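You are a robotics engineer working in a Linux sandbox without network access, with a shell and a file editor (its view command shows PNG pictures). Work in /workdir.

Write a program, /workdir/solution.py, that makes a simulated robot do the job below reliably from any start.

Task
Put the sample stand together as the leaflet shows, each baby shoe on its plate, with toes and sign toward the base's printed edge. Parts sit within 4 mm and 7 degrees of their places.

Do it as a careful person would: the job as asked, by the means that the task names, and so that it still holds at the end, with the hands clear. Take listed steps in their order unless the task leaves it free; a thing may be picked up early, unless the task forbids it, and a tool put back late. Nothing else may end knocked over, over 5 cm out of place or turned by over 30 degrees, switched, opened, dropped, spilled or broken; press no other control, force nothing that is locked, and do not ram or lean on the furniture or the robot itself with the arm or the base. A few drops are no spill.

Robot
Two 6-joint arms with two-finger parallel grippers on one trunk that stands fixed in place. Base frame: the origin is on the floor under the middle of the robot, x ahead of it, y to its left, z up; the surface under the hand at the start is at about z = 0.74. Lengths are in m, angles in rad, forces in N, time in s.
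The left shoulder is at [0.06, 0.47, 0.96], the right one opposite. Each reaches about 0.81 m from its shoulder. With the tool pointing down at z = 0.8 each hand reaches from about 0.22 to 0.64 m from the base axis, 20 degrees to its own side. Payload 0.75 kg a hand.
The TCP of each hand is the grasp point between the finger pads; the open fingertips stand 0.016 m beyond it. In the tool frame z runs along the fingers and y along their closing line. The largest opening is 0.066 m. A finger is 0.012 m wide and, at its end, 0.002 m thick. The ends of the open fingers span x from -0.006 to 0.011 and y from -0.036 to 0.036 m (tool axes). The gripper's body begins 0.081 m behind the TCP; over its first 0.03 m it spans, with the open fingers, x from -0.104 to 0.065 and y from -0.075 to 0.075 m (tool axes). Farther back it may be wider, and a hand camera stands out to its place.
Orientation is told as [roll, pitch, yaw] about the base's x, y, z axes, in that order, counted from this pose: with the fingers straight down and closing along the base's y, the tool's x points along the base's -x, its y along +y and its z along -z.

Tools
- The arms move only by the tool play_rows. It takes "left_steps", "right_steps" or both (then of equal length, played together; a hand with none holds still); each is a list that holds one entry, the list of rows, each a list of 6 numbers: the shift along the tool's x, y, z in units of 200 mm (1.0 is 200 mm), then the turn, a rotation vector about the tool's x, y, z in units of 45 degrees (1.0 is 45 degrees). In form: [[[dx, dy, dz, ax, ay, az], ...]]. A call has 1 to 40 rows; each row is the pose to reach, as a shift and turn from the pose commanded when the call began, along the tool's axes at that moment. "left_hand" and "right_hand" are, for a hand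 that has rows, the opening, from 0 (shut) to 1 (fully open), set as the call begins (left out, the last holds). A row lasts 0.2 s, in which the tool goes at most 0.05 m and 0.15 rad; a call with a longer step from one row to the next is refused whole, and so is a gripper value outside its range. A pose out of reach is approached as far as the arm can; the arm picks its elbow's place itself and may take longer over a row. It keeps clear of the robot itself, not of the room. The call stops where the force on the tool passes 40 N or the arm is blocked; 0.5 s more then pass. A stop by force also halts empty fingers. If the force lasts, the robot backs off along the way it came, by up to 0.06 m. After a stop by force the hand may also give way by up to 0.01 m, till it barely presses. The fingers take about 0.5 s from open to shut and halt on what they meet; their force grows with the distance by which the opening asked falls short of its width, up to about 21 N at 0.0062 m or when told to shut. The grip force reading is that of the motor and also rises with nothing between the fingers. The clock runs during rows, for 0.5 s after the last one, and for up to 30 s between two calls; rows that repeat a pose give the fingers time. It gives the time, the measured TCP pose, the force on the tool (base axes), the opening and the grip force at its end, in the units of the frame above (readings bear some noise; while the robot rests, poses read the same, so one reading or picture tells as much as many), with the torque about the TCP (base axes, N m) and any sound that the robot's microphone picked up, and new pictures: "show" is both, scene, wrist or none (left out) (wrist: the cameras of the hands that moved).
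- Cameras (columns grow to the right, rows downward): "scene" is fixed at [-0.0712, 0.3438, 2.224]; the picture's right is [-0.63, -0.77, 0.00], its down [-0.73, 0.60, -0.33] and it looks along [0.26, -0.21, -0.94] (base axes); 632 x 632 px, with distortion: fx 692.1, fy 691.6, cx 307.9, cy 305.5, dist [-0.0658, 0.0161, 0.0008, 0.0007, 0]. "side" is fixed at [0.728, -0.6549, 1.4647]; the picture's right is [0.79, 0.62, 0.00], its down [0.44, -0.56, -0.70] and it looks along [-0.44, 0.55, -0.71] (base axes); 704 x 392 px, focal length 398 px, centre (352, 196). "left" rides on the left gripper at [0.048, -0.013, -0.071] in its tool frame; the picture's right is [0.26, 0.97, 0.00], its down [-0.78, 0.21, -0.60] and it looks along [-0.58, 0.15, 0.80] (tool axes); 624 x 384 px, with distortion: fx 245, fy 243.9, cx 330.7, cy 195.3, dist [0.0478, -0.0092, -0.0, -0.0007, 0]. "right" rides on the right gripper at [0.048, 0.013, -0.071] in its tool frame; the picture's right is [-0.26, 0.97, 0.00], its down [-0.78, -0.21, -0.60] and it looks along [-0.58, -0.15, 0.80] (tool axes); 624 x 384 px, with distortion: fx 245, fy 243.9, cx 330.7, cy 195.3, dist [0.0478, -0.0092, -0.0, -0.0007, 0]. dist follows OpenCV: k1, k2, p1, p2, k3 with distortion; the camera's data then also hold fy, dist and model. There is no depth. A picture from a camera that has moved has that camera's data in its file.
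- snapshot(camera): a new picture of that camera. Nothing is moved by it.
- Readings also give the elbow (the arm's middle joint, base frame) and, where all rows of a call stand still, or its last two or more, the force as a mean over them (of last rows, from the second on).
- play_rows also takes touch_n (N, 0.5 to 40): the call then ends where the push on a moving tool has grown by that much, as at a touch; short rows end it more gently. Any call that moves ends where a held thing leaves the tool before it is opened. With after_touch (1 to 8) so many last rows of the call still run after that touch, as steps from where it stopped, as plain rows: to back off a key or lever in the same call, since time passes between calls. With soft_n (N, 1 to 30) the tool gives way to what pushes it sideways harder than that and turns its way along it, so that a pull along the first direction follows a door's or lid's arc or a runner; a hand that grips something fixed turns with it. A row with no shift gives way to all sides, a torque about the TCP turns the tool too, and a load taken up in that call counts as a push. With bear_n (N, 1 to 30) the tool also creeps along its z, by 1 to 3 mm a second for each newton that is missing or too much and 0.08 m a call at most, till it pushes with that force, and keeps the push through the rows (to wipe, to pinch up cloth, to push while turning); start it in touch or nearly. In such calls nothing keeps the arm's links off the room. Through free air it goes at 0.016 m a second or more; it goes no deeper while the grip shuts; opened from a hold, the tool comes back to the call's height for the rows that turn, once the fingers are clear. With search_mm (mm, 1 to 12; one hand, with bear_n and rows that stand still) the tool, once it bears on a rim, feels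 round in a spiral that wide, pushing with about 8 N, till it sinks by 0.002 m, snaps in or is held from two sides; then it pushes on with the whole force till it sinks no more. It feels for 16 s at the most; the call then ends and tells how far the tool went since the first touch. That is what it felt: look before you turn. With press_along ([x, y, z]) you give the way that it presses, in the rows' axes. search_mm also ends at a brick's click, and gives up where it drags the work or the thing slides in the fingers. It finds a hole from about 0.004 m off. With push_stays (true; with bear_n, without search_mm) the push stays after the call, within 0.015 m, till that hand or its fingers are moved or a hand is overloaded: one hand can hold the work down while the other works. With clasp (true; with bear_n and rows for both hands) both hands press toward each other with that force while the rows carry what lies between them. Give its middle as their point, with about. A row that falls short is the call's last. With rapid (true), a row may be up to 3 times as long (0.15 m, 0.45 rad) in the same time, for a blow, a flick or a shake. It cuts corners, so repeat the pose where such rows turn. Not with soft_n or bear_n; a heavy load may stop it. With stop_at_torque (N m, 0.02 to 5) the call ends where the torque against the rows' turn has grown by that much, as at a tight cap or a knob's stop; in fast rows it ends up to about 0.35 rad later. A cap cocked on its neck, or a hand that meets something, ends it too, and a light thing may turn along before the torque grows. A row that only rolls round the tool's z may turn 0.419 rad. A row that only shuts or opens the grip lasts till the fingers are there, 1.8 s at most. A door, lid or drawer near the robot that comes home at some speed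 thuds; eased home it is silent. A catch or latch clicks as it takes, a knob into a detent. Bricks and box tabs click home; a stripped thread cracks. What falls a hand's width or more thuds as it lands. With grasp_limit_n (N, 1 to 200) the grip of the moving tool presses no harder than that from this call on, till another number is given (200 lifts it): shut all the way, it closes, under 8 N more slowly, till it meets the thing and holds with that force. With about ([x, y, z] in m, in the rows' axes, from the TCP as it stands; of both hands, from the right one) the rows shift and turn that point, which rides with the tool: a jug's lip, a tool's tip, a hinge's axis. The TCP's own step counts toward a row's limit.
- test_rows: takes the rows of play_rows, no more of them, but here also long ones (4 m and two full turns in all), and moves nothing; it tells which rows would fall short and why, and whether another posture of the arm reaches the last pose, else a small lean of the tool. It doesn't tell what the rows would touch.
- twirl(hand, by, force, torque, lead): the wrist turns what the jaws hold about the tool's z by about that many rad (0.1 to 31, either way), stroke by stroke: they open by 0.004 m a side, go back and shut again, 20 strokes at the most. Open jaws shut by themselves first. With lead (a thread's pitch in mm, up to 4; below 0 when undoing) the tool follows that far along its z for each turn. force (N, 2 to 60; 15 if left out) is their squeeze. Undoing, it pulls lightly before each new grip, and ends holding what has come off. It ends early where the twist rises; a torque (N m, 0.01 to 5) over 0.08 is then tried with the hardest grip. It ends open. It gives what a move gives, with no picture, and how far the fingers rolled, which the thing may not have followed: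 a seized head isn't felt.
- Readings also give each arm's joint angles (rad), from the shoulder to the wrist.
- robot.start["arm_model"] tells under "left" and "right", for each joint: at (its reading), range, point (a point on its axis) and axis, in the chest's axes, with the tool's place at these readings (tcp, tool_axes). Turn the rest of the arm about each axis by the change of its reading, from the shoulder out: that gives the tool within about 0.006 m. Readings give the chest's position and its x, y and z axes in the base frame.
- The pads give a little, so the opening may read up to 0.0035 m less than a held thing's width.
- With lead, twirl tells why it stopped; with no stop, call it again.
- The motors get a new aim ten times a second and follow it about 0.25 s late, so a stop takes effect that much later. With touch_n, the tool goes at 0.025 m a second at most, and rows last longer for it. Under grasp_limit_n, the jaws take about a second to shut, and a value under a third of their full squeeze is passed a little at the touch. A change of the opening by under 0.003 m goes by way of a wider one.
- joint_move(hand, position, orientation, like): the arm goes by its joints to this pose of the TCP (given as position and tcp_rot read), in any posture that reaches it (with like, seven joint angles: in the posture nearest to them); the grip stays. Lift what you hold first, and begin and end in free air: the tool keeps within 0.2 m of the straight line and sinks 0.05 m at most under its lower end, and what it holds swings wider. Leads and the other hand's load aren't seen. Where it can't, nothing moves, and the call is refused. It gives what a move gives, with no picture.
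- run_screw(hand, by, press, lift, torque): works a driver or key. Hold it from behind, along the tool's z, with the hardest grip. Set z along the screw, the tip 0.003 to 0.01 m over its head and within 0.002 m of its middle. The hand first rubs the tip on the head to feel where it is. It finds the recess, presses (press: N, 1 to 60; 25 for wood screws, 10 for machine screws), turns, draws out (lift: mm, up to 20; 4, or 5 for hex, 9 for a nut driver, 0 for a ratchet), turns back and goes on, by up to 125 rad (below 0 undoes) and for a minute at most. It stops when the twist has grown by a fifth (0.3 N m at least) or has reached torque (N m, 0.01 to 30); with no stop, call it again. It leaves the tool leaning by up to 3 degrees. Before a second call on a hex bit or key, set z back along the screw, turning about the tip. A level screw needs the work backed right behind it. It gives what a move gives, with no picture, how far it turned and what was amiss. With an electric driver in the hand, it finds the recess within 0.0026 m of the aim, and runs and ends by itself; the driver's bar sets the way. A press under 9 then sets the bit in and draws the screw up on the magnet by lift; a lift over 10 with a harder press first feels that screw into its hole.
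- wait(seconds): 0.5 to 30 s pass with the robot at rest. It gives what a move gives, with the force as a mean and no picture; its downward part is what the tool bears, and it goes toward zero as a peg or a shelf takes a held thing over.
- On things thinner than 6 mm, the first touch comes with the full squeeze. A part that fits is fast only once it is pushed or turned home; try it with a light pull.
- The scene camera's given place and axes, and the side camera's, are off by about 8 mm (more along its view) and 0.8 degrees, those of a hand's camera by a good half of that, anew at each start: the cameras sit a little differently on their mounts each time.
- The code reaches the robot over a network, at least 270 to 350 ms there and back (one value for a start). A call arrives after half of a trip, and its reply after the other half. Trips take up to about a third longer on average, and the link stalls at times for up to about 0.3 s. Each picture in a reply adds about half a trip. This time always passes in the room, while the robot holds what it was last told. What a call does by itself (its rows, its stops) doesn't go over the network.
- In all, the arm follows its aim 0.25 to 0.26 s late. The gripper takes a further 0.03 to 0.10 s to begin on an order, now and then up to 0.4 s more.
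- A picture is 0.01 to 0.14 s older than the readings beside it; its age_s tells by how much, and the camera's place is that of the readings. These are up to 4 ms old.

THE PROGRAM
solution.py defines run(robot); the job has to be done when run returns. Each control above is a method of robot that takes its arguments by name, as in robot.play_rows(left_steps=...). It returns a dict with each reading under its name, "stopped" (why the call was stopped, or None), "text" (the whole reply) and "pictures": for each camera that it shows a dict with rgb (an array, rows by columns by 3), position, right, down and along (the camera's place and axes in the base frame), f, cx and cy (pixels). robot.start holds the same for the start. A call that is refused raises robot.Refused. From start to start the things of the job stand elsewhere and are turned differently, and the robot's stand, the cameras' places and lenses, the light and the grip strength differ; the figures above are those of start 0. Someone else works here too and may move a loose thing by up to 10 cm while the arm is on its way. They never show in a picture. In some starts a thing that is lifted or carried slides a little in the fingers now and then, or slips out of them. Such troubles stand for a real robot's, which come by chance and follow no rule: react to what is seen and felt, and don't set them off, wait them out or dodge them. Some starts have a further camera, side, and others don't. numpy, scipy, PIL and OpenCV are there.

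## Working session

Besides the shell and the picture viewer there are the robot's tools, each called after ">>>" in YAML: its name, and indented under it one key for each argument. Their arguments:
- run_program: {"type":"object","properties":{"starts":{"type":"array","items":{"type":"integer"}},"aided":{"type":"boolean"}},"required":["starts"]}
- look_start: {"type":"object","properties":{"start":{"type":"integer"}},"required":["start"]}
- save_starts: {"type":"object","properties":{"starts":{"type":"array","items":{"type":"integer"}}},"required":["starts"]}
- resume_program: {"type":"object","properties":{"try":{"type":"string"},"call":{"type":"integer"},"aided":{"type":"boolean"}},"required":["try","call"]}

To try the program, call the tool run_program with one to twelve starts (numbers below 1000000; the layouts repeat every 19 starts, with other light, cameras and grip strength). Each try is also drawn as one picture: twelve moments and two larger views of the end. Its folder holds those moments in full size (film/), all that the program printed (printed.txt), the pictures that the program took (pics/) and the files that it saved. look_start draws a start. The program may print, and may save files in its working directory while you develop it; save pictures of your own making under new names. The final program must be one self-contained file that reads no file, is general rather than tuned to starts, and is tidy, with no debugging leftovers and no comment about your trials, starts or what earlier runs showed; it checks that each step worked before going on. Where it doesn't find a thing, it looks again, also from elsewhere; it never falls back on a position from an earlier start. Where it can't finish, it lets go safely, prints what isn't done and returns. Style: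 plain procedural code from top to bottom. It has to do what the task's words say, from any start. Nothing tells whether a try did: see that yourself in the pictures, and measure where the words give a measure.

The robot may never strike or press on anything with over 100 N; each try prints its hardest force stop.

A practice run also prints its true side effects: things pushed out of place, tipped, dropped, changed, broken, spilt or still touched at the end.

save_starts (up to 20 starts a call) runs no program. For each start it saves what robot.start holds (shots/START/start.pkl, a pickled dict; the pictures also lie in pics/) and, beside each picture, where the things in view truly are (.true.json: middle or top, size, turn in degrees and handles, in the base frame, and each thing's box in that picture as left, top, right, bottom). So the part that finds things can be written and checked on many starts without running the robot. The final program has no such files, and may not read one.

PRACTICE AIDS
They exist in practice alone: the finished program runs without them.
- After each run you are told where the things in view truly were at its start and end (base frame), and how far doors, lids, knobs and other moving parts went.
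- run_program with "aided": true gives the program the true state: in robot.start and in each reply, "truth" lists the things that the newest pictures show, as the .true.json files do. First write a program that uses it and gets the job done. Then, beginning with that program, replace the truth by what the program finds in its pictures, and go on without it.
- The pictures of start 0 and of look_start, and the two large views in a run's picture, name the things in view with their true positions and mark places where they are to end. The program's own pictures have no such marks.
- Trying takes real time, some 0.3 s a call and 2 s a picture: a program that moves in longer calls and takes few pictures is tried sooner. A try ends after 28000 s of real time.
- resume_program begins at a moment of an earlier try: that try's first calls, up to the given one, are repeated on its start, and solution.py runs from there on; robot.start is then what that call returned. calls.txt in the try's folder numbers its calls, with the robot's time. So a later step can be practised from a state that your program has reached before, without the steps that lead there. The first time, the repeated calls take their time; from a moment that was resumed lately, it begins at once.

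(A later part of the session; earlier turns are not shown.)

```bash
cd /workdir; cat src/f_motion.py src/g_room.py src/h_look.py
```

```text
# ---------------------------------------------------------------- moving the arms
# The joints are soft and stick, so each is aimed past its goal by the lag that it has
# shown in that direction. The shoulder's lag grows with the reach.

OPENING = 0.066
JOINT_LAG = np.array([(-0.002, -0.027, -0.015, -0.003, -0.004, -0.0035), (0.002, -0.003, 0.0005, 0.003, 0.004, 0.0035)])


class Trouble(Exception):
    """A step didn't work."""


def read_pose(reply, side):
    return pose(Rotation.from_euler("xyz", reply[side + "_tcp_rot"]).as_matrix(), reply[side + "_position"]) @ TOOL_DOWN


def note(reply):
    for side, arm in WORLD.arms.items():
        set_joints(arm, solve(side, read_pose(reply, side)))
        arm.width = reply[side + "_grip_width"]
    return reply


def true_joints(arm):
    return arm.q + joint_error(arm)


def lag_scale(arm, q):
    frames = links(arm.side, q)
    out = [np.hypot(*(frames[j][:2, 3] - SHOULDER[arm.side][:2])) for j in (2, 3, 6)]
    return np.array([1, 0.25 + 0.75 * np.dot(out, (0.35, 0.5, 0.15)) / 0.35, 1, 1, 1, 1])


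def play(arm, aims, **extra):
    """Send joint aims as rows, in as many calls as it takes."""
    poses = [arm.aim]
    for aim in aims:
        poses += list(straight(poses[-1], forward(arm.side, aim), 0.048, 0.14))
    for first in range(1, len(poses), 40):
        part, last = poses[first:first + 40], first + 40 >= len(poses)
        twists = [to_twist(inverse(arm.aim) @ p) for p in part]
        rows = [[*map(float, t[3:] / 0.2), *map(float, t[:3] / (np.pi / 4))] for t in twists]
        options = {key: value for key, value in extra.items() if last or key != "show"}
        reply = note(WORLD.robot.play_rows(**{arm.side + "_steps": [rows]}, **options))
        arm.aim = part[-1]
        if reply["stopped"]:
            arm.aim, arm.in_step = read_pose(reply, arm.side), False
            raise Trouble(f"the {arm.name} was stopped: {reply['stopped']}")
    return reply


def follow(arm, path, opening=None, rest=2, free=True, **extra):
    """Lead the arm through true joint angles. In free air, learn from where it arrives."""
    q, aims = arm.q, []
    lead = solve(arm.side, arm.aim) - q
    way = np.zeros(6)
    for goal in np.asarray(path) - joint_error(arm):
        low, high = arm.lag * lag_scale(arm, goal)
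        way = np.sign(goal - q) * (np.abs(goal - q) > 0.0003)
        idle = np.clip(lead, 0.8 * low + 0.2 * high, 0.2 * low + 0.8 * high)
        lead = np.where(way > 0, high, np.where(way < 0, low, idle))
        aims.append(goal + lead)
        q = np.where(way != 0, goal, q)
    if opening is not None:
        extra[arm.side + "_hand"] = float(np.clip(opening / OPENING, 0, 1))
    reply = play(arm, aims + aims[-1:] * rest, **extra)
    if free:
        miss = np.clip(goal - arm.q, -0.006, 0.006) / lag_scale(arm, goal)
        arm.lag += 0.25 * miss * (np.array([way < 0, way > 0]) + 0.3 * (way != 0))
        arm.lag[1] = np.maximum(arm.lag[1], arm.lag[0] + 0.4 * (JOINT_LAG[1] - JOINT_LAG[0]))
    return reply


def glide(arm, goals, step=0.01, **options):
    """Move the hand in straight lines through these poses."""
    poses = [where(arm)]
    for goal in goals:
        poses += list(straight(poses[-1], goal, step, min(0.1, step * 8)))
    path = solve(arm.side, np.array(poses[1:]))
    if joint_room(path).min() < -0.12:
        raise Trouble(f"the {arm.name} can't reach")
    return follow(arm, path, **options)


def settle(arm, goal, point=0 * Z, within=0.0004, tries=5, **options):
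    """Bring the hand to a pose, and go on correcting till a point of it is on the spot."""
    for _ in range(tries):
        glide(arm, [goal], **options)
        miss = apply(where(arm), point[None])[0] - apply(goal, point[None])[0]
        if np.hypot(*miss[:2]) < within and abs(miss[2]) < within * 2.5:
            break


def set_fingers(arm, opening, **extra):
    """Open or shut the fingers with the arm at ease."""
    aim = arm.q + arm.lag.mean(0) * lag_scale(arm, arm.q)
    return play(arm, [aim] * 5, **{arm.side + "_hand": float(np.clip(opening / OPENING, 0, 1))}, **extra)


def get_in_step(arm):
    """After a stop the robot's aim isn't known: give it one in absolute terms."""
    aim = forward(arm.side, arm.q + arm.lag.mean(0) * lag_scale(arm, arm.q))
    angles = Rotation.from_matrix((aim @ TOOL_DOWN)[:3, :3]).as_euler("xyz")
    try:
        note(WORLD.robot.joint_move(hand=arm.side, position=aim[:3, 3].tolist(), orientation=angles.tolist()))
    except WORLD.robot.Refused as refusal:
        print(f"the {arm.name} keeps its last aim: {refusal}")
    arm.aim, arm.in_step = aim, True


# ---------------------------------------------------------------- keeping clear

# Rows of z, radius, y and the xs of balls that fill one finger of the shut hand (mm).
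FINGER_BALLS = np.array([(x, y, z, r) for z, r, y, xs in [
    (13.5, 2, 1.6, (0.3, 3.5, 6.8)), (7, 3, 3.3, (-1.7, 2.8, 7.3)), (-1, 4.2, 5.4, (-3.5, 2, 7.7)),
    (-10, 6, 8.2, (-5, 1.4, 7.8)), (-22, 8.2, 11.6, (-7.5, 8)), (-37, 11, 16, (-10, 8.5)),
    (-54, 12, 18, (-16, -1, 13)), (-72, 12, 19, (-21, -6, 9))] for x in xs]) / 1000
BODY_BALLS = np.array([(0, y, -106, 27) for y in (-50, -17, 17, 50)] + [
    (52, 10, -86, 25), (52, -10, -86, 25), (-78, 10, -110, 33), (-78, -10, -110, 33), (-45, 0, -118, 32),
    (35, 0, -115, 30), (0, 0, -145, 42), (0, 0, -195, 45)]) / 1000
PARKED = {"left": np.array([0.25, -0.5, 1.9, 0, 1.3, 0]), "right": np.array([-0.25, -0.5, 1.9, 0, 1.3, 0])}


def hand_balls(width):
    finger = FINGER_BALLS + (0, width / 2, 0, 0)
    return np.vstack([finger, finger * (1, -1, 1, 1), BODY_BALLS])


def skin(shape):
    """Small balls on a shape's edges."""
    points = shape.edges[:, :3]
    points = points[np.unique(np.floor(points / 0.012), axis=0, return_index=True)[1]]
    return np.c_[points, np.full(len(points), 0.002)]


def robot_balls(side, q, width, load=None):
    """Centres (one set for each posture) and radii of balls that cover an arm and its load."""
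    balls = hand_balls(width) if load is None else np.vstack([hand_balls(width), load])
    centres, radii = arm_balls(side, q)
    return np.concatenate([apply(forward(side, q), balls[:, :3]), centres[..., 2:13, :]], -2), np.r_[balls[:, 3], radii[2:13]]


def load_of(arm):
    held = [t for t in WORLD.things.values() if t.parent is arm]
    return np.c_[apply(held[0].local, skin(held[0].shape)[:, :3]), skin(held[0].shape)[:, 3]] if held else None


def obstacles(*left_out):
    """Boxes, with their frames, of the furniture and of all that is known and not in a hand."""
    found = [(PEDESTAL, np.eye(4))] + WORLD.unknown
    for thing in WORLD.things.values():
        if thing.known and not chain(thing)[-1].side and not any(thing is t for t in left_out):
            found.append((LEAFLET_STEPS if thing.kind == "leaflet" else thing.shape.boxes, where(thing)))
    return found


LEAFLET_STEPS = np.array([[(-0.216, -0.1 + 0.135 * k / 9, 0), (0.216, 0.2, 0.27 * (k + 1) / 9)] for k in range(9)])


def box_gaps(points, boxes):
    beyond = np.maximum(boxes[:, 0] - points[..., None, :], points[..., None, :] - boxes[:, 1])
    return (np.linalg.norm(np.maximum(beyond, 0), axis=-1) + np.minimum(beyond.max(-1), 0)).min(-1)


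def clearance(centres, radii, blocks, table=True):
    """For each set of balls, the least gap to the blocks and the table, up to 0.06 m."""
    gaps = np.minimum(centres[..., 2] - radii - TABLE if table else 1 + 0 * centres[..., 2], 0.06)
    radii = np.broadcast_to(radii, gaps.shape)
    for boxes, frame in blocks:
        bounds = apply(frame, box(*np.array([boxes[:, 0].min(0), boxes[:, 1].max(0)]).T))
        near = centres[..., 2] - radii < bounds[:, 2].max() + 0.06
        for axis in (0, 1):
            near &= np.abs(centres[..., axis] - bounds[:, axis].mean()) - radii < np.ptp(bounds[:, axis]) / 2 + 0.06
        if near.any():
            gaps[near] = np.minimum(gaps[near], box_gaps(apply(inverse(frame), centres[near]), boxes) - radii[near])
    return gaps.min(-1)


def ball_gaps(centres, radii, others, other_radii):
    square = (centres**2).sum(-1)[..., None] + (others**2).sum(-1)[..., None, :] - 2 * centres @ np.swapaxes(others, -1, -2)
    return (np.sqrt(np.maximum(square, 0)) - radii[:, None] - other_radii).min((-1, -2))


def other_arm(arm):
    return WORLD.arms[SIDES[arm.side == "left"]]


def free_room(arm, q, width, blocks):
    """The clearance of an arm, with its load, in these postures."""
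    other = other_arm(arm)
    centres, radii = robot_balls(arm.side, q, width, load_of(arm))
    theirs = robot_balls(other.side, true_joints(other), other.width, load_of(other))
    gaps = clearance(centres, radii, blocks)
    if np.linalg.norm(centres[:, 0] - theirs[0][0], axis=-1).min() < 0.45:
        gaps = np.minimum(gaps, ball_gaps(centres, radii, *theirs))
    return gaps


def travel_length(side, a, b):
    ends = robot_balls(side, np.array([a, b]), 0.03)[0]
    return np.linalg.norm(ends[0] - ends[1], axis=-1).max() + 0.06 * np.abs(a - b).max()


def between(side, a, b, step):
    return np.linspace(a, b, int(travel_length(side, a, b) / step) + 2)[1:]


def plan_travel(arm, goal, width):
    """Postures to pass through on a clear way to the goal; it keeps wide of things where it can."""
    start, blocks = true_joints(arm), obstacles()
    ends = forward(arm.side, np.array([start, goal]))
    stops = [start, goal]
    for end in ends:
        inward = unit((SHOULDER[arm.side] - end[:3, 3]) * (1, 1, 0))
        stops += [solve(arm.side, pose(position=inward * back + Z * up) @ end)
                  for back, up in ((0, 0.04), (0, 0.09), (0.03, 0.15), (0.06, 0.22), (0.12, 0.28), (0.08, 0.06))]
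        stops += [solve(arm.side, end @ shift(z=-back)) for back in (0.05, 0.12)]
    for share in np.linspace(0, 1, 5):
        mean = start + (goal - start) * share
        stops += [np.r_[mean[0], lift, bend, 0, 1.3, mean[5]] for lift, bend in ((-0.3, 1.8), (0.1, 1.3), (-0.6, 1.9))]
    stops = np.array(stops)
    room = free_room(arm, stops, width, blocks)
    usable = np.r_[True, True, (room[2:] > 0.008) & (joint_room(stops[2:]) > 0)]
    stops, room = stops[usable], room[usable]
    balls = robot_balls(arm.side, stops, width)[0][:, ::4]
    cost = np.linalg.norm(balls[:, None] - balls, axis=-1).max(-1) + 0.06 * np.abs(stops[:, None] - stops).max(-1) + 0.03
    checked = set()
    while True:
        total, before = dijkstra(np.where(np.isfinite(cost), cost, 0), indices=1, return_predecessors=True)
        if not np.isfinite(total[0]):
            return None
        route = [0]
        while route[-1] != 1:
            route.append(before[route[-1]])
        legs = [leg for leg in zip(route, route[1:]) if frozenset(leg) not in checked]
        if not legs:
            return stops[route]
        for i, j in legs:
            checked.add(frozenset((i, j)))
            way = between(arm.side, stops[i], stops[j], 0.012)
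            gaps = free_room(arm, way, width, blocks)
            gone = np.linspace(0, 1, len(way) + 1)[1:] * len(way) * 0.012
            least = np.minimum(np.minimum(room[i] - 0.002 + 0.1 * gone, room[j] - 0.002 + 0.1 * (gone[-1] - gone)), 0.012)
            cost[i, j] = cost[j, i] = np.inf if (gaps < least).any() else cost[i, j] + 0.15 * np.sum((1 - gaps / 0.06) ** 2)


def travel(arm, goal, opening=None, **options):
    """Take the hand to a pose, or the arm to a posture, by a clear way."""
    goal = solve(arm.side, goal) if goal.ndim == 2 else goal
    route = plan_travel(arm, goal, max(arm.width, opening or 0))
    if route is None or joint_room(goal) < -0.12:
        raise Trouble(f"no clear way for the {arm.name}")
    path = [q for a, b in zip(route, route[1:]) for q in between(arm.side, a, b, 0.04)]
    if len(path) > 1:
        path = [(route[0] * 2 + path[0]) / 3] + path[:-1] + [(path[-2] + 2 * path[-1]) / 3, path[-1]]
    return follow(arm, path, opening, **options)


# ---------------------------------------------------------------- looking


def look(arm, reply=None, skip=None):
    """Take a picture with a hand's camera and measure all that is known and near."""
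    reply = reply or WORLD.robot.snapshot(camera=arm.side)
    view = make_view(arm.camera, reply["pictures"][arm.side])
    near = []
    for thing in WORLD.things.values():
        thing.seen = None
        distance = np.linalg.norm(middle(thing) - where(arm.camera)[:3, 3])
        if thing.known and thing is not skip and thing.kind != "block" and distance < (0.6 if thing.kind == "base" else 0.4):
            near.append((distance - (thing.kind == "base"), thing))
    for _, thing in sorted(near, key=lambda pair: pair[0]):
        thing.seen = track(view, thing)
        thing.misses = 0 if thing.seen else thing.misses + (thing.seen is False)
        if thing.seen and thing.kind == "base":
            balance_white(view, thing)
    return view


def shows(arm, tcp, points, width):
    """For hand poses and points in the room: whether the camera would see them, and from how far."""
    seen = apply(inverse(tcp @ arm.camera.local), points)
    clear = in_frame(arm.camera, seen, 8)
    clear[clear] = ~behind_fingers(arm.camera.local, width, seen[clear], 0.002)
    return clear, np.linalg.norm(seen, axis=-1)


def choose_viewpoint(arm, points, distances, worth=1.0, avoid=()):
    """A posture from which the camera sees as many of the points as it can; None if there is none."""
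    count = 1500
    worth = np.broadcast_to(worth, len(points))
    targets = points[RANDOM.choice(len(points), count, p=worth / worth.sum())]
    tcp = turn(Z, RANDOM.uniform(-np.pi, np.pi, count)) @ turn(Y, RANDOM.normal(0.1, 0.5, count))
    tcp = tcp @ turn(X, RANDOM.normal(0, 0.3, count)) @ TOOL_DOWN
    sight = (tcp @ arm.camera.local)[:, :3, :3] @ unit(np.array([0, -0.35, 1]))
    tcp[:, :3, 3] = targets - sight * RANDOM.uniform(*distances, (count, 1)) - tcp[:, :3, :3] @ arm.camera.local[:3, 3]
    q = solve(arm.side, tcp)
    keep = np.flatnonzero((joint_room(q) > 0.1) & (sight[:, 2] < -0.35))[:250]
    if len(keep):
        keep = keep[free_room(arm, q[keep], arm.width, obstacles()) > 0.035]
    if not len(keep):
        return None
    q, tcp = q[keep], tcp[keep]
    clear, distance = shows(arm, tcp, points, arm.width)
    value = (clear * np.minimum(1, distances[1] / distance) ** 3) @ worth / worth.sum()
    value *= 1 - 0.04 * np.abs(q - true_joints(arm)).max(1)
    for earlier in avoid:
        value *= 1 - 0.6 * np.exp(-np.sum((q - earlier) ** 2, 1) / 0.8)
    return q[value.argmax()] if value.max() > 0 else None


def look_at(arm, points, distances, worth=1.0, avoid=()):
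    q = choose_viewpoint(arm, points, distances, worth, avoid)
    return None if q is None else look(arm, travel(arm, q, show="wrist", rest=3))


def table_points(area, step=0.04):
    return np.stack(np.meshgrid(*[np.arange(low, high, step) for low, high in area.T], [TABLE + 0.02]), -1).reshape(-1, 3)


def survey(area, count, arms, distances=(0.25, 0.42)):
    """Pictures that between them cover an area of the table."""
    points, views = table_points(area), []
    worth = np.ones(len(points))
    for arm in arms:
        reach = np.hypot(*(points - SHOULDER[arm.side])[:, :2].T)
        for _ in range(count):
            view = look_at(arm, points, distances, worth * np.where(reach < 0.8, 1, 0.02),
                           [v.q for v in views if v.camera is arm.camera])
            if view:
                clear, distance = shows(arm, where(arm), points, arm.width)
                worth *= 1 - 0.7 * clear * np.minimum(1, distances[1] / distance) ** 3
                views.append(view)
        if len(arms) > 1:
            park(arm)
    return views


def get_ready(robot):
    """Set up the filter, learn how each camera sits on its hand, and park the arms."""
    WORLD.robot, WORLD.cov, WORLD.nodes = robot, np.zeros((0, 0)), []
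    WORLD.arms, WORLD.cameras, WORLD.things = {}, {}, {}
    # Till things are found, the hands stay above the tallest part and, farther out, the leaflet.
    WORLD.unknown = [(np.array([[(x, -1, 0), (2, y, z)]]), UPRIGHT) for x, y, z in ((0.2, 1.2, 0.93), (0.6, 0.3, 1.01))]
    for side in SIDES:
        arm = WORLD.arms[side] = add_arm(side, solve(side, read_pose(robot.start, side)))
        arm.camera, arm.lag = add_camera(side, robot.start["pictures"][side], arm), JOINT_LAG.copy()
        arm.width, arm.near = robot.start[side + "_grip_width"], False
    for side, arm in WORLD.arms.items():
        get_in_step(arm)
        glide(arm, [shift(z=max(1.06 - where(arm)[2, 3], 0.001)) @ where(arm)], 0.03)
        good = 0
        for k, opening in enumerate((0.035, OPENING) * 3):
            posture = PARKED[side] + (0, 0.3, -0.2, 0, -0.2 * (k // 2), 0.3 * (k // 2))
            good += track_fingers(arm, travel(arm, posture, opening, show="wrist", rest=5)["pictures"][side])
            if good >= 2 and opening == OPENING:
                break
        else:
            raise Trouble(f"the {side} camera doesn't show the fingers")


def find_everything():
    """Look the table over till every thing is found."""
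    base, leaflet = add_thing("base", "base"), add_thing("leaflet", "leaflet")
    for name in ["sign", "block", *SHOE_PLATES, *PLATE_POSTS, "long post", "medium post", "short post", "rack", "sign post"]:
        add_thing(name, "plate" if name in PLATE_POSTS else name)
    wanted = [thing for thing in WORLD.things.values() if thing.kind not in ("block", "leaflet")]
    arms, views = list(WORLD.arms.values()), []
    scene = add_camera("scene", WORLD.robot.start["pictures"]["scene"], None)
    for attempt in range(4):
        views += survey(TABLE_AREA + [(0.04, 0.1), (-0.08, -0.08)], 3 if attempt else 5, arms)
        if not base.known and locate(base, views):
            for arm in arms:
                views += look_over(arm, base, 2)
                park(arm)
            for view in best_views(views, base.shape, where(base), len(views)):
                if track_in([view], base) > 0.3:
                    balance_white(view, base)
        if base.known and not leaflet.known:
            view = make_view(scene, WORLD.robot.snapshot(camera="scene")["pictures"]["scene"])
            if track(view, base):
                balance_white(view, base)
            if locate_leaflet(leaflet, view):
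                track_in(best_views(views, leaflet.shape, where(leaflet), 3), leaflet)
        for thing in wanted:
            if base.known and not thing.known and locate(thing, views):
                track_in(best_views(views, thing.shape, where(thing), 6)[3:], thing)
                place_block(thing)
        if all(thing.known or (thing.kind == "rack" and attempt) for thing in wanted):
            break
    else:
        raise Trouble("not found: " + ", ".join(thing.name for thing in wanted if not thing.known))
    WORLD.unknown = [] if leaflet.known else WORLD.unknown[1:]
    WORLD.table_spots = np.array([middle(thing)[:2] for thing in wanted if thing.known])


def find_again(thing, fallen=False):
    """Search for a thing that isn't where it was: round about there first, then farther and farther."""
    near, views, blind = middle(thing)[:2], [], WORLD.unknown
    arms = sorted(WORLD.arms.values(), key=lambda arm: np.linalg.norm(SHOULDER[arm.side][:2] - near))
    for reach, count, lookers in ((0.13, 2, 1), (0.2, 3, 1), (0.35, 3, 2), (1.5, 5, 2)):
        area = np.clip([near - reach, near + reach], *TABLE_AREA)
        height = TABLE + min(thing.shape.high[2], 0.08 if fallen else 1)
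        WORLD.unknown = blind + [(np.array([[(*near - 0.12, 0), (*near + 0.12, height)]]), UPRIGHT)]
        try:
            for arm in arms[:lookers]:
                make_way(arm)
                views += survey(area, count, [arm], (0.17, 0.3) if reach < 0.3 else (0.25, 0.42))
        finally:
            WORLD.unknown = blind
        if locate(thing, views, area, rests_of(thing.kind) if fallen or reach > 0.15 else (UPRIGHT,)):
            place_block(thing)
            return True
    return False


def park(arm):
    if np.abs(true_joints(arm) - PARKED[arm.side]).max() > 0.1:
        travel(arm, PARKED[arm.side])


def make_way(arm):
    park(other_arm(arm))


def look_over(arm, thing, count, distances=(0.2, 0.4)):
    views = []
    for _ in range(count):
        points = apply(where(thing), thing.shape.edges[::4, :3])
        views += filter(None, [look_at(arm, points, distances, avoid=[v.q for v in views])])
    return views


def place_block(sign):
    """The block that the sign stands in is right under it."""
    if sign.kind == "sign" and where(sign)[2, 2] > 0.95 and where(sign)[2, 3] < TABLE + 0.015:
        block = WORLD.things["block"]
        block.local, block.known = shift(z=TABLE - where(sign)[2, 3]) @ where(sign), True
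```

```bash
cd /workdir; cat trace.py dev.py solution.py; grep -n "sign" runs/017_start16/trace.txt | tail -60 | cut -c1-260 | head -60
```

```text
import sys,traceback,functools
_run=run; LOG=open('trace.txt','w')
def say(*a): print(*a,file=LOG,flush=True)
_print=print
def print(*a,**k):
    _print(*a,**k)
    if 'file' not in k: say('!!',*a)
def last_truth():
    for n,k,r in WORLD.log[::-1]:
        if r.get('truth'): return r['truth']
    return []
def err(t):
    e=truth_of(t,last_truth()) if t.known else None
    return f'{e[0]} y{e[1]:.1f} t{e[2]["tilt"]}' if e else '-'
def brief(v):
    if isinstance(v,Bag): return getattr(v,'name',None) or ('grip '+gdesc(v) if hasattr(v,'held') else getattr(v,'what','.'))
    if isinstance(v,np.ndarray) and v.shape==(4,4): return str(v[:3,3]*1e3)
    return '' if isinstance(v,(dict,list,np.ndarray)) else str(v)
def gdesc(g):
    H=g.held; p=apply(H,PINCH[None])[0]; return f"({p[0]*1e3:.0f},{p[1]*1e3:.0f},{p[2]*1e3:.0f})p{np.degrees(np.arctan2(-H[2,0],-H[2,2])):.0f}s{g.slant:.1f}"
def traced(n):
    f=globals()[n]
    def g(*a,**k):
        say(f'#{len(WORLD.log)}',n,*[brief(v) for v in a])
        for v in a:
            if isinstance(v,Bag) and hasattr(v,'kind') and n!='find_again': WORLD.focus=v
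        r=f(*a,**k)
        if n=='set_in': say('   seated',offset_from_seat(a[1])*U)
        if n=='find_again': say('   found',r,f'{a[0].support:.2f}',err(a[0]))
        return r
    globals()[n]=g
for n in('pick','put','pass_over','set_in','find_again','recover'): traced(n)
PICS=[]
def after_look(view,tag):
    t=getattr(WORLD,'focus',None)
    if t is None: return
    o=f'  #{len(WORLD.log)} {tag} w{view.camera.parent.width*1e3:.1f}'
    for x in [t]+([seat_of(t.name)[0]] if holder_of(t) or t.parent else []):
        o+=f" | {x.name} {x.seen} "+(f'{x.fit.support:.2f}/{x.fit.surprise:.0f} ' if x.seen is not None else '')+err(x)
    o+=''.join(f' [{x.name} {x.fit.support:.2f}/{x.fit.surprise:.0f}]' for x in WORLD.things.values() if x.seen is False and x is not t)
    say(o); cv2.imwrite(f'o{len(WORLD.log):03d}.jpg',overlay(view,[x.fit for x in WORLD.things.values() if x.seen is not None])[::-1,::-1,::-1])
_look,_hold,_glide,_find=look,check_hold,glide,find_everything
def look(arm,reply=None,skip=None):
    v=_look(arm,reply,skip)
    if skip is None: after_look(v,'look')
    return v
def check_hold(arm,part,reply=None):
    was=part.local; v=_hold(arm,part,reply); m=to_twist(inverse(was)@part.local)*U
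    after_look(v,'hold'+(f' MOVED{m}' if np.abs(m).max()>1 else '')); return v
def glide(arm,goals,*a,**k):
    r=_glide(arm,goals,*a,**k); t=getattr(WORLD,'focus',None)
    if k.get('free') is False and t and holder_of(t): say(f'    #{len(WORLD.log)} at',offset_from_seat(t)*U,'aim-at',(goals[-1][:3,3]-where(arm)[:3,3])*1e3)
    return r
def find_everything():
    try: _find()
    finally:
        o=''
        for th in WORLD.things.values():
            e=truth_of(th,WORLD.truth.values()) if th.known else None
            o+=f"{th.name} "+(f"{getattr(th,'support',0):.2f} " if th.known else 'MISSING ')+(f"{np.linalg.norm(e[0]):.0f}/{e[1]:.0f}; " if e else '; ')
        say(f'#{len(WORLD.log)}',o)
def run(robot):
    t0=time.time(); robot=tap(robot)
    try: _run(robot)
    except Exception: say(traceback.format_exc()); _print(traceback.format_exc()[-400:])
    finally:
        say('real',round(time.time()-t0),'cpu',round(time.process_time())); pickle.dump((robot.start,WORLD.log),open('log.pkl','wb'))
import pickle,glob,time,sys
np.set_printoptions(precision=1,suppress=True,linewidth=170)
NM={'stand base':'base','shoe plate':'plate','purple sign':'sign','sign block':'block','post rack':'rack','yellow baby shoe':'yellow shoe','pink baby shoe':'pink shoe','light blue baby shoe':'blue shoe'}
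U=np.array([57.3,57.3,57.3,1e3,1e3,1e3])
def tpose(t):
    n=NM.get(t['name'],t['name']); s=SHAPES[n]; c=(s.low+s.high)/2
    P=pose(position=t['centre'])@turn(Z,np.radians(t['yaw']))@pose(position=-c)
    if P[2,3]<.747: P[2,3]=.746 if n=='sign' else .745 if P[2,3]>.743 else .74
    return n,P
def overlay(view,fits,sc=2):
    im=cv2.resize((255*(view.rgb/255.)**.7).astype(np.uint8),None,fx=sc,fy=sc,interpolation=cv2.INTER_CUBIC)
    for f in fits:
        if f is None: continue
        for u,w in zip(f.lines.pixels,f.worth):
            cv2.circle(im,tuple(int(x) for x in np.round(((u+.5)*sc-.5)*16)),14,(0,255,0) if w>.4 else (0,80,255) if w>.12 else (255,0,0),-1,cv2.LINE_AA,4)
    return im
def truth_of(th,T):
    c=middle(th); tt=[t for t in T if th.kind==NM.get(t['name'],t['name']) and 'size' in t]
    if not tt: return None
    t=min(tt,key=lambda t:np.linalg.norm(t['centre']-c)); R=where(th); yaw=np.degrees(np.arctan2(R[1,0],R[0,0]))
    m=90 if th.kind in POST_LENGTH else 180 if th.kind in('sign post','rack','block') else 360
    return (c-t['centre'])*1e3,(yaw-t['yaw']+m/2)%m-m/2,t
def tap(robot):
    """log all replies"""
    WORLD.log=[]; WORLD.truth={}
    def keep(r):
        for t in r.get('truth',[]):
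            if 'size' in t: WORLD.truth[t['name'],tuple(t['centre'])]=t
    keep(robot.start)
    R=Bag(start=robot.start,Refused=robot.Refused)
    def wrap(n):
        def f(**k):
            r=getattr(robot,n)(**k); keep(r); WORLD.log.append((n,k,r)); return r
        return f
    for n in('play_rows','snapshot','joint_move','wait'): setattr(R,n,wrap(n))
    return R
def aid_init():
    k=0
    for t in WORLD.truth.values():
        n,P=tpose(t); key=n
        if n=='plate': k+=1; key=f'plate {k}'
        th=add_thing(key,n); relocate(th,None,P,spread((.002,.002,.02),(.003,.003,.0003))); th.known=True
    WORLD.unknown=[]
SHOT=[0]
def shot(view,tag):
    SHOT[0]+=1; cv2.imwrite(f'o{SHOT[0]:02d}_{tag}.png',overlay(view,[t.fit for t in WORLD.things.values() if getattr(t,'seen',None) is not None])[::-1,::-1,::-1])
import glob
for f in sorted(glob.glob('/workdir/src/[a-z]_*.py')): exec(compile(open(f).read(),f,'exec'))
exec(open('/workdir/dev.py').read())
exec(open('/workdir/trace.py').read())
508:  #637 look w66.0 | sign None -
509:  #638 look w66.0 | sign None -
510:  #639 look w66.0 | sign None -
511:  #640 look w66.0 | sign None -
512:  #642 look w29.8 | sign None -
513:  #643 look w29.8 | sign None - [blue shoe 0.22/0]
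514:  #645 look w29.8 | sign None -
515:  #646 look w29.8 | sign None - [pink shoe 0.02/0] [sign post 0.35/9]
516:  #647 look w29.8 | sign None -
518:!! sign: the sign can't be found
519:#647 recover sign
520:#647 find_again sign
521:  #649 look w66.0 | sign None - [pink shoe 0.24/4] [blue shoe 0.11/2] [middle plate 0.25/0] [sign post 0.24/2]
522:  #650 look w66.0 | sign None -
523:  #651 look w66.0 | sign None -
524:  #652 look w66.0 | sign None - [high plate 0.15/0] [sign post 0.32/3]
525:  #653 look w66.0 | sign None -
526:  #654 look w66.0 | sign None - [pink shoe 0.24/1] [middle plate 0.16/1] [high plate 0.00/0]
527:  #655 look w66.0 | sign None - [low plate 0.10/1]
528:  #656 look w66.0 | sign None - [pink shoe 0.22/2] [middle plate 0.21/0] [sign post 0.33/4]
529:  #658 look w29.8 | sign None - [pink shoe 0.15/0] [sign post 0.29/0]
530:  #660 look w29.8 | sign None -
531:  #661 look w29.8 | sign None -
532:  #663 look w66.0 | sign None -
533:  #664 look w66.0 | sign None -
534:  #665 look w66.0 | sign None - [pink shoe 0.13/0] [blue shoe 0.16/1] [low plate 0.25/1] [high plate 0.07/0]
535:  #666 look w66.0 | sign None -
536:  #668 look w66.0 | sign None - [blue shoe 0.25/2] [middle plate 0.15/0] [high plate 0.20/0]
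537:  #670 look w29.8 | sign None -
538:  #671 look w29.8 | sign None -
539:  #673 look w29.8 | sign None -
540:  #674 look w29.8 | sign None -
541:  #675 look w29.8 | sign None -
543:!! sign: the sign can't be found
544:#675 recover sign
545:#675 find_again sign
546:  #677 look w66.0 | sign None - [base 0.10/0] [pink shoe 0.17/1] [blue shoe 0.19/2] [sign post 0.30/1]
547:  #678 look w66.0 | sign None - [pink shoe 0.11/0] [blue shoe 0.19/1] [middle plate 0.26/0] [high plate 0.01/0]
548:  #679 look w66.0 | sign None - [pink shoe 0.22/2] [low plate 0.28/1] [middle plate 0.26/2]
549:  #680 look w66.0 | sign None - [pink shoe 0.18/1]
550:  #682 look w66.0 | sign None -
551:  #683 look w66.0 | sign None - [middle plate 0.09/0] [high plate 0.00/0] [sign post 0.34/1]
552:  #684 look w66.0 | sign None - [pink shoe 0.07/4]
553:  #685 look w66.0 | sign None -
554:  #687 look w29.8 | sign None -
555:  #688 look w29.8 | sign None - [middle plate 0.09/1] [long post 0.05/0]
556:  #689 look w29.8 | sign None - [high plate 0.25/0] [sign post 0.27/4]
557:  #691 look w66.0 | sign None -
558:  #692 look w66.0 | sign None -
559:  #693 look w66.0 | sign None - [pink shoe 0.08/0] [middle plate 0.11/0] [high plate 0.20/0]
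560:  #694 look w66.0 | sign None -
561:  #695 look w66.0 | sign None - [yellow shoe 0.16/0] [pink shoe 0.18/2]
562:  #697 look w29.8 | sign None -
563:  #698 look w29.8 | sign None - [blue shoe 0.24/0]
564:  #699 look w29.8 | sign None - [pink shoe 0.14/0]
565:  #700 look w29.8 | sign None -
566:  #701 look w29.8 | sign None -
568:!! sign: the sign can't be found
569:#701 recover sign
580:<run_path>.Trouble: gave up on the sign
```

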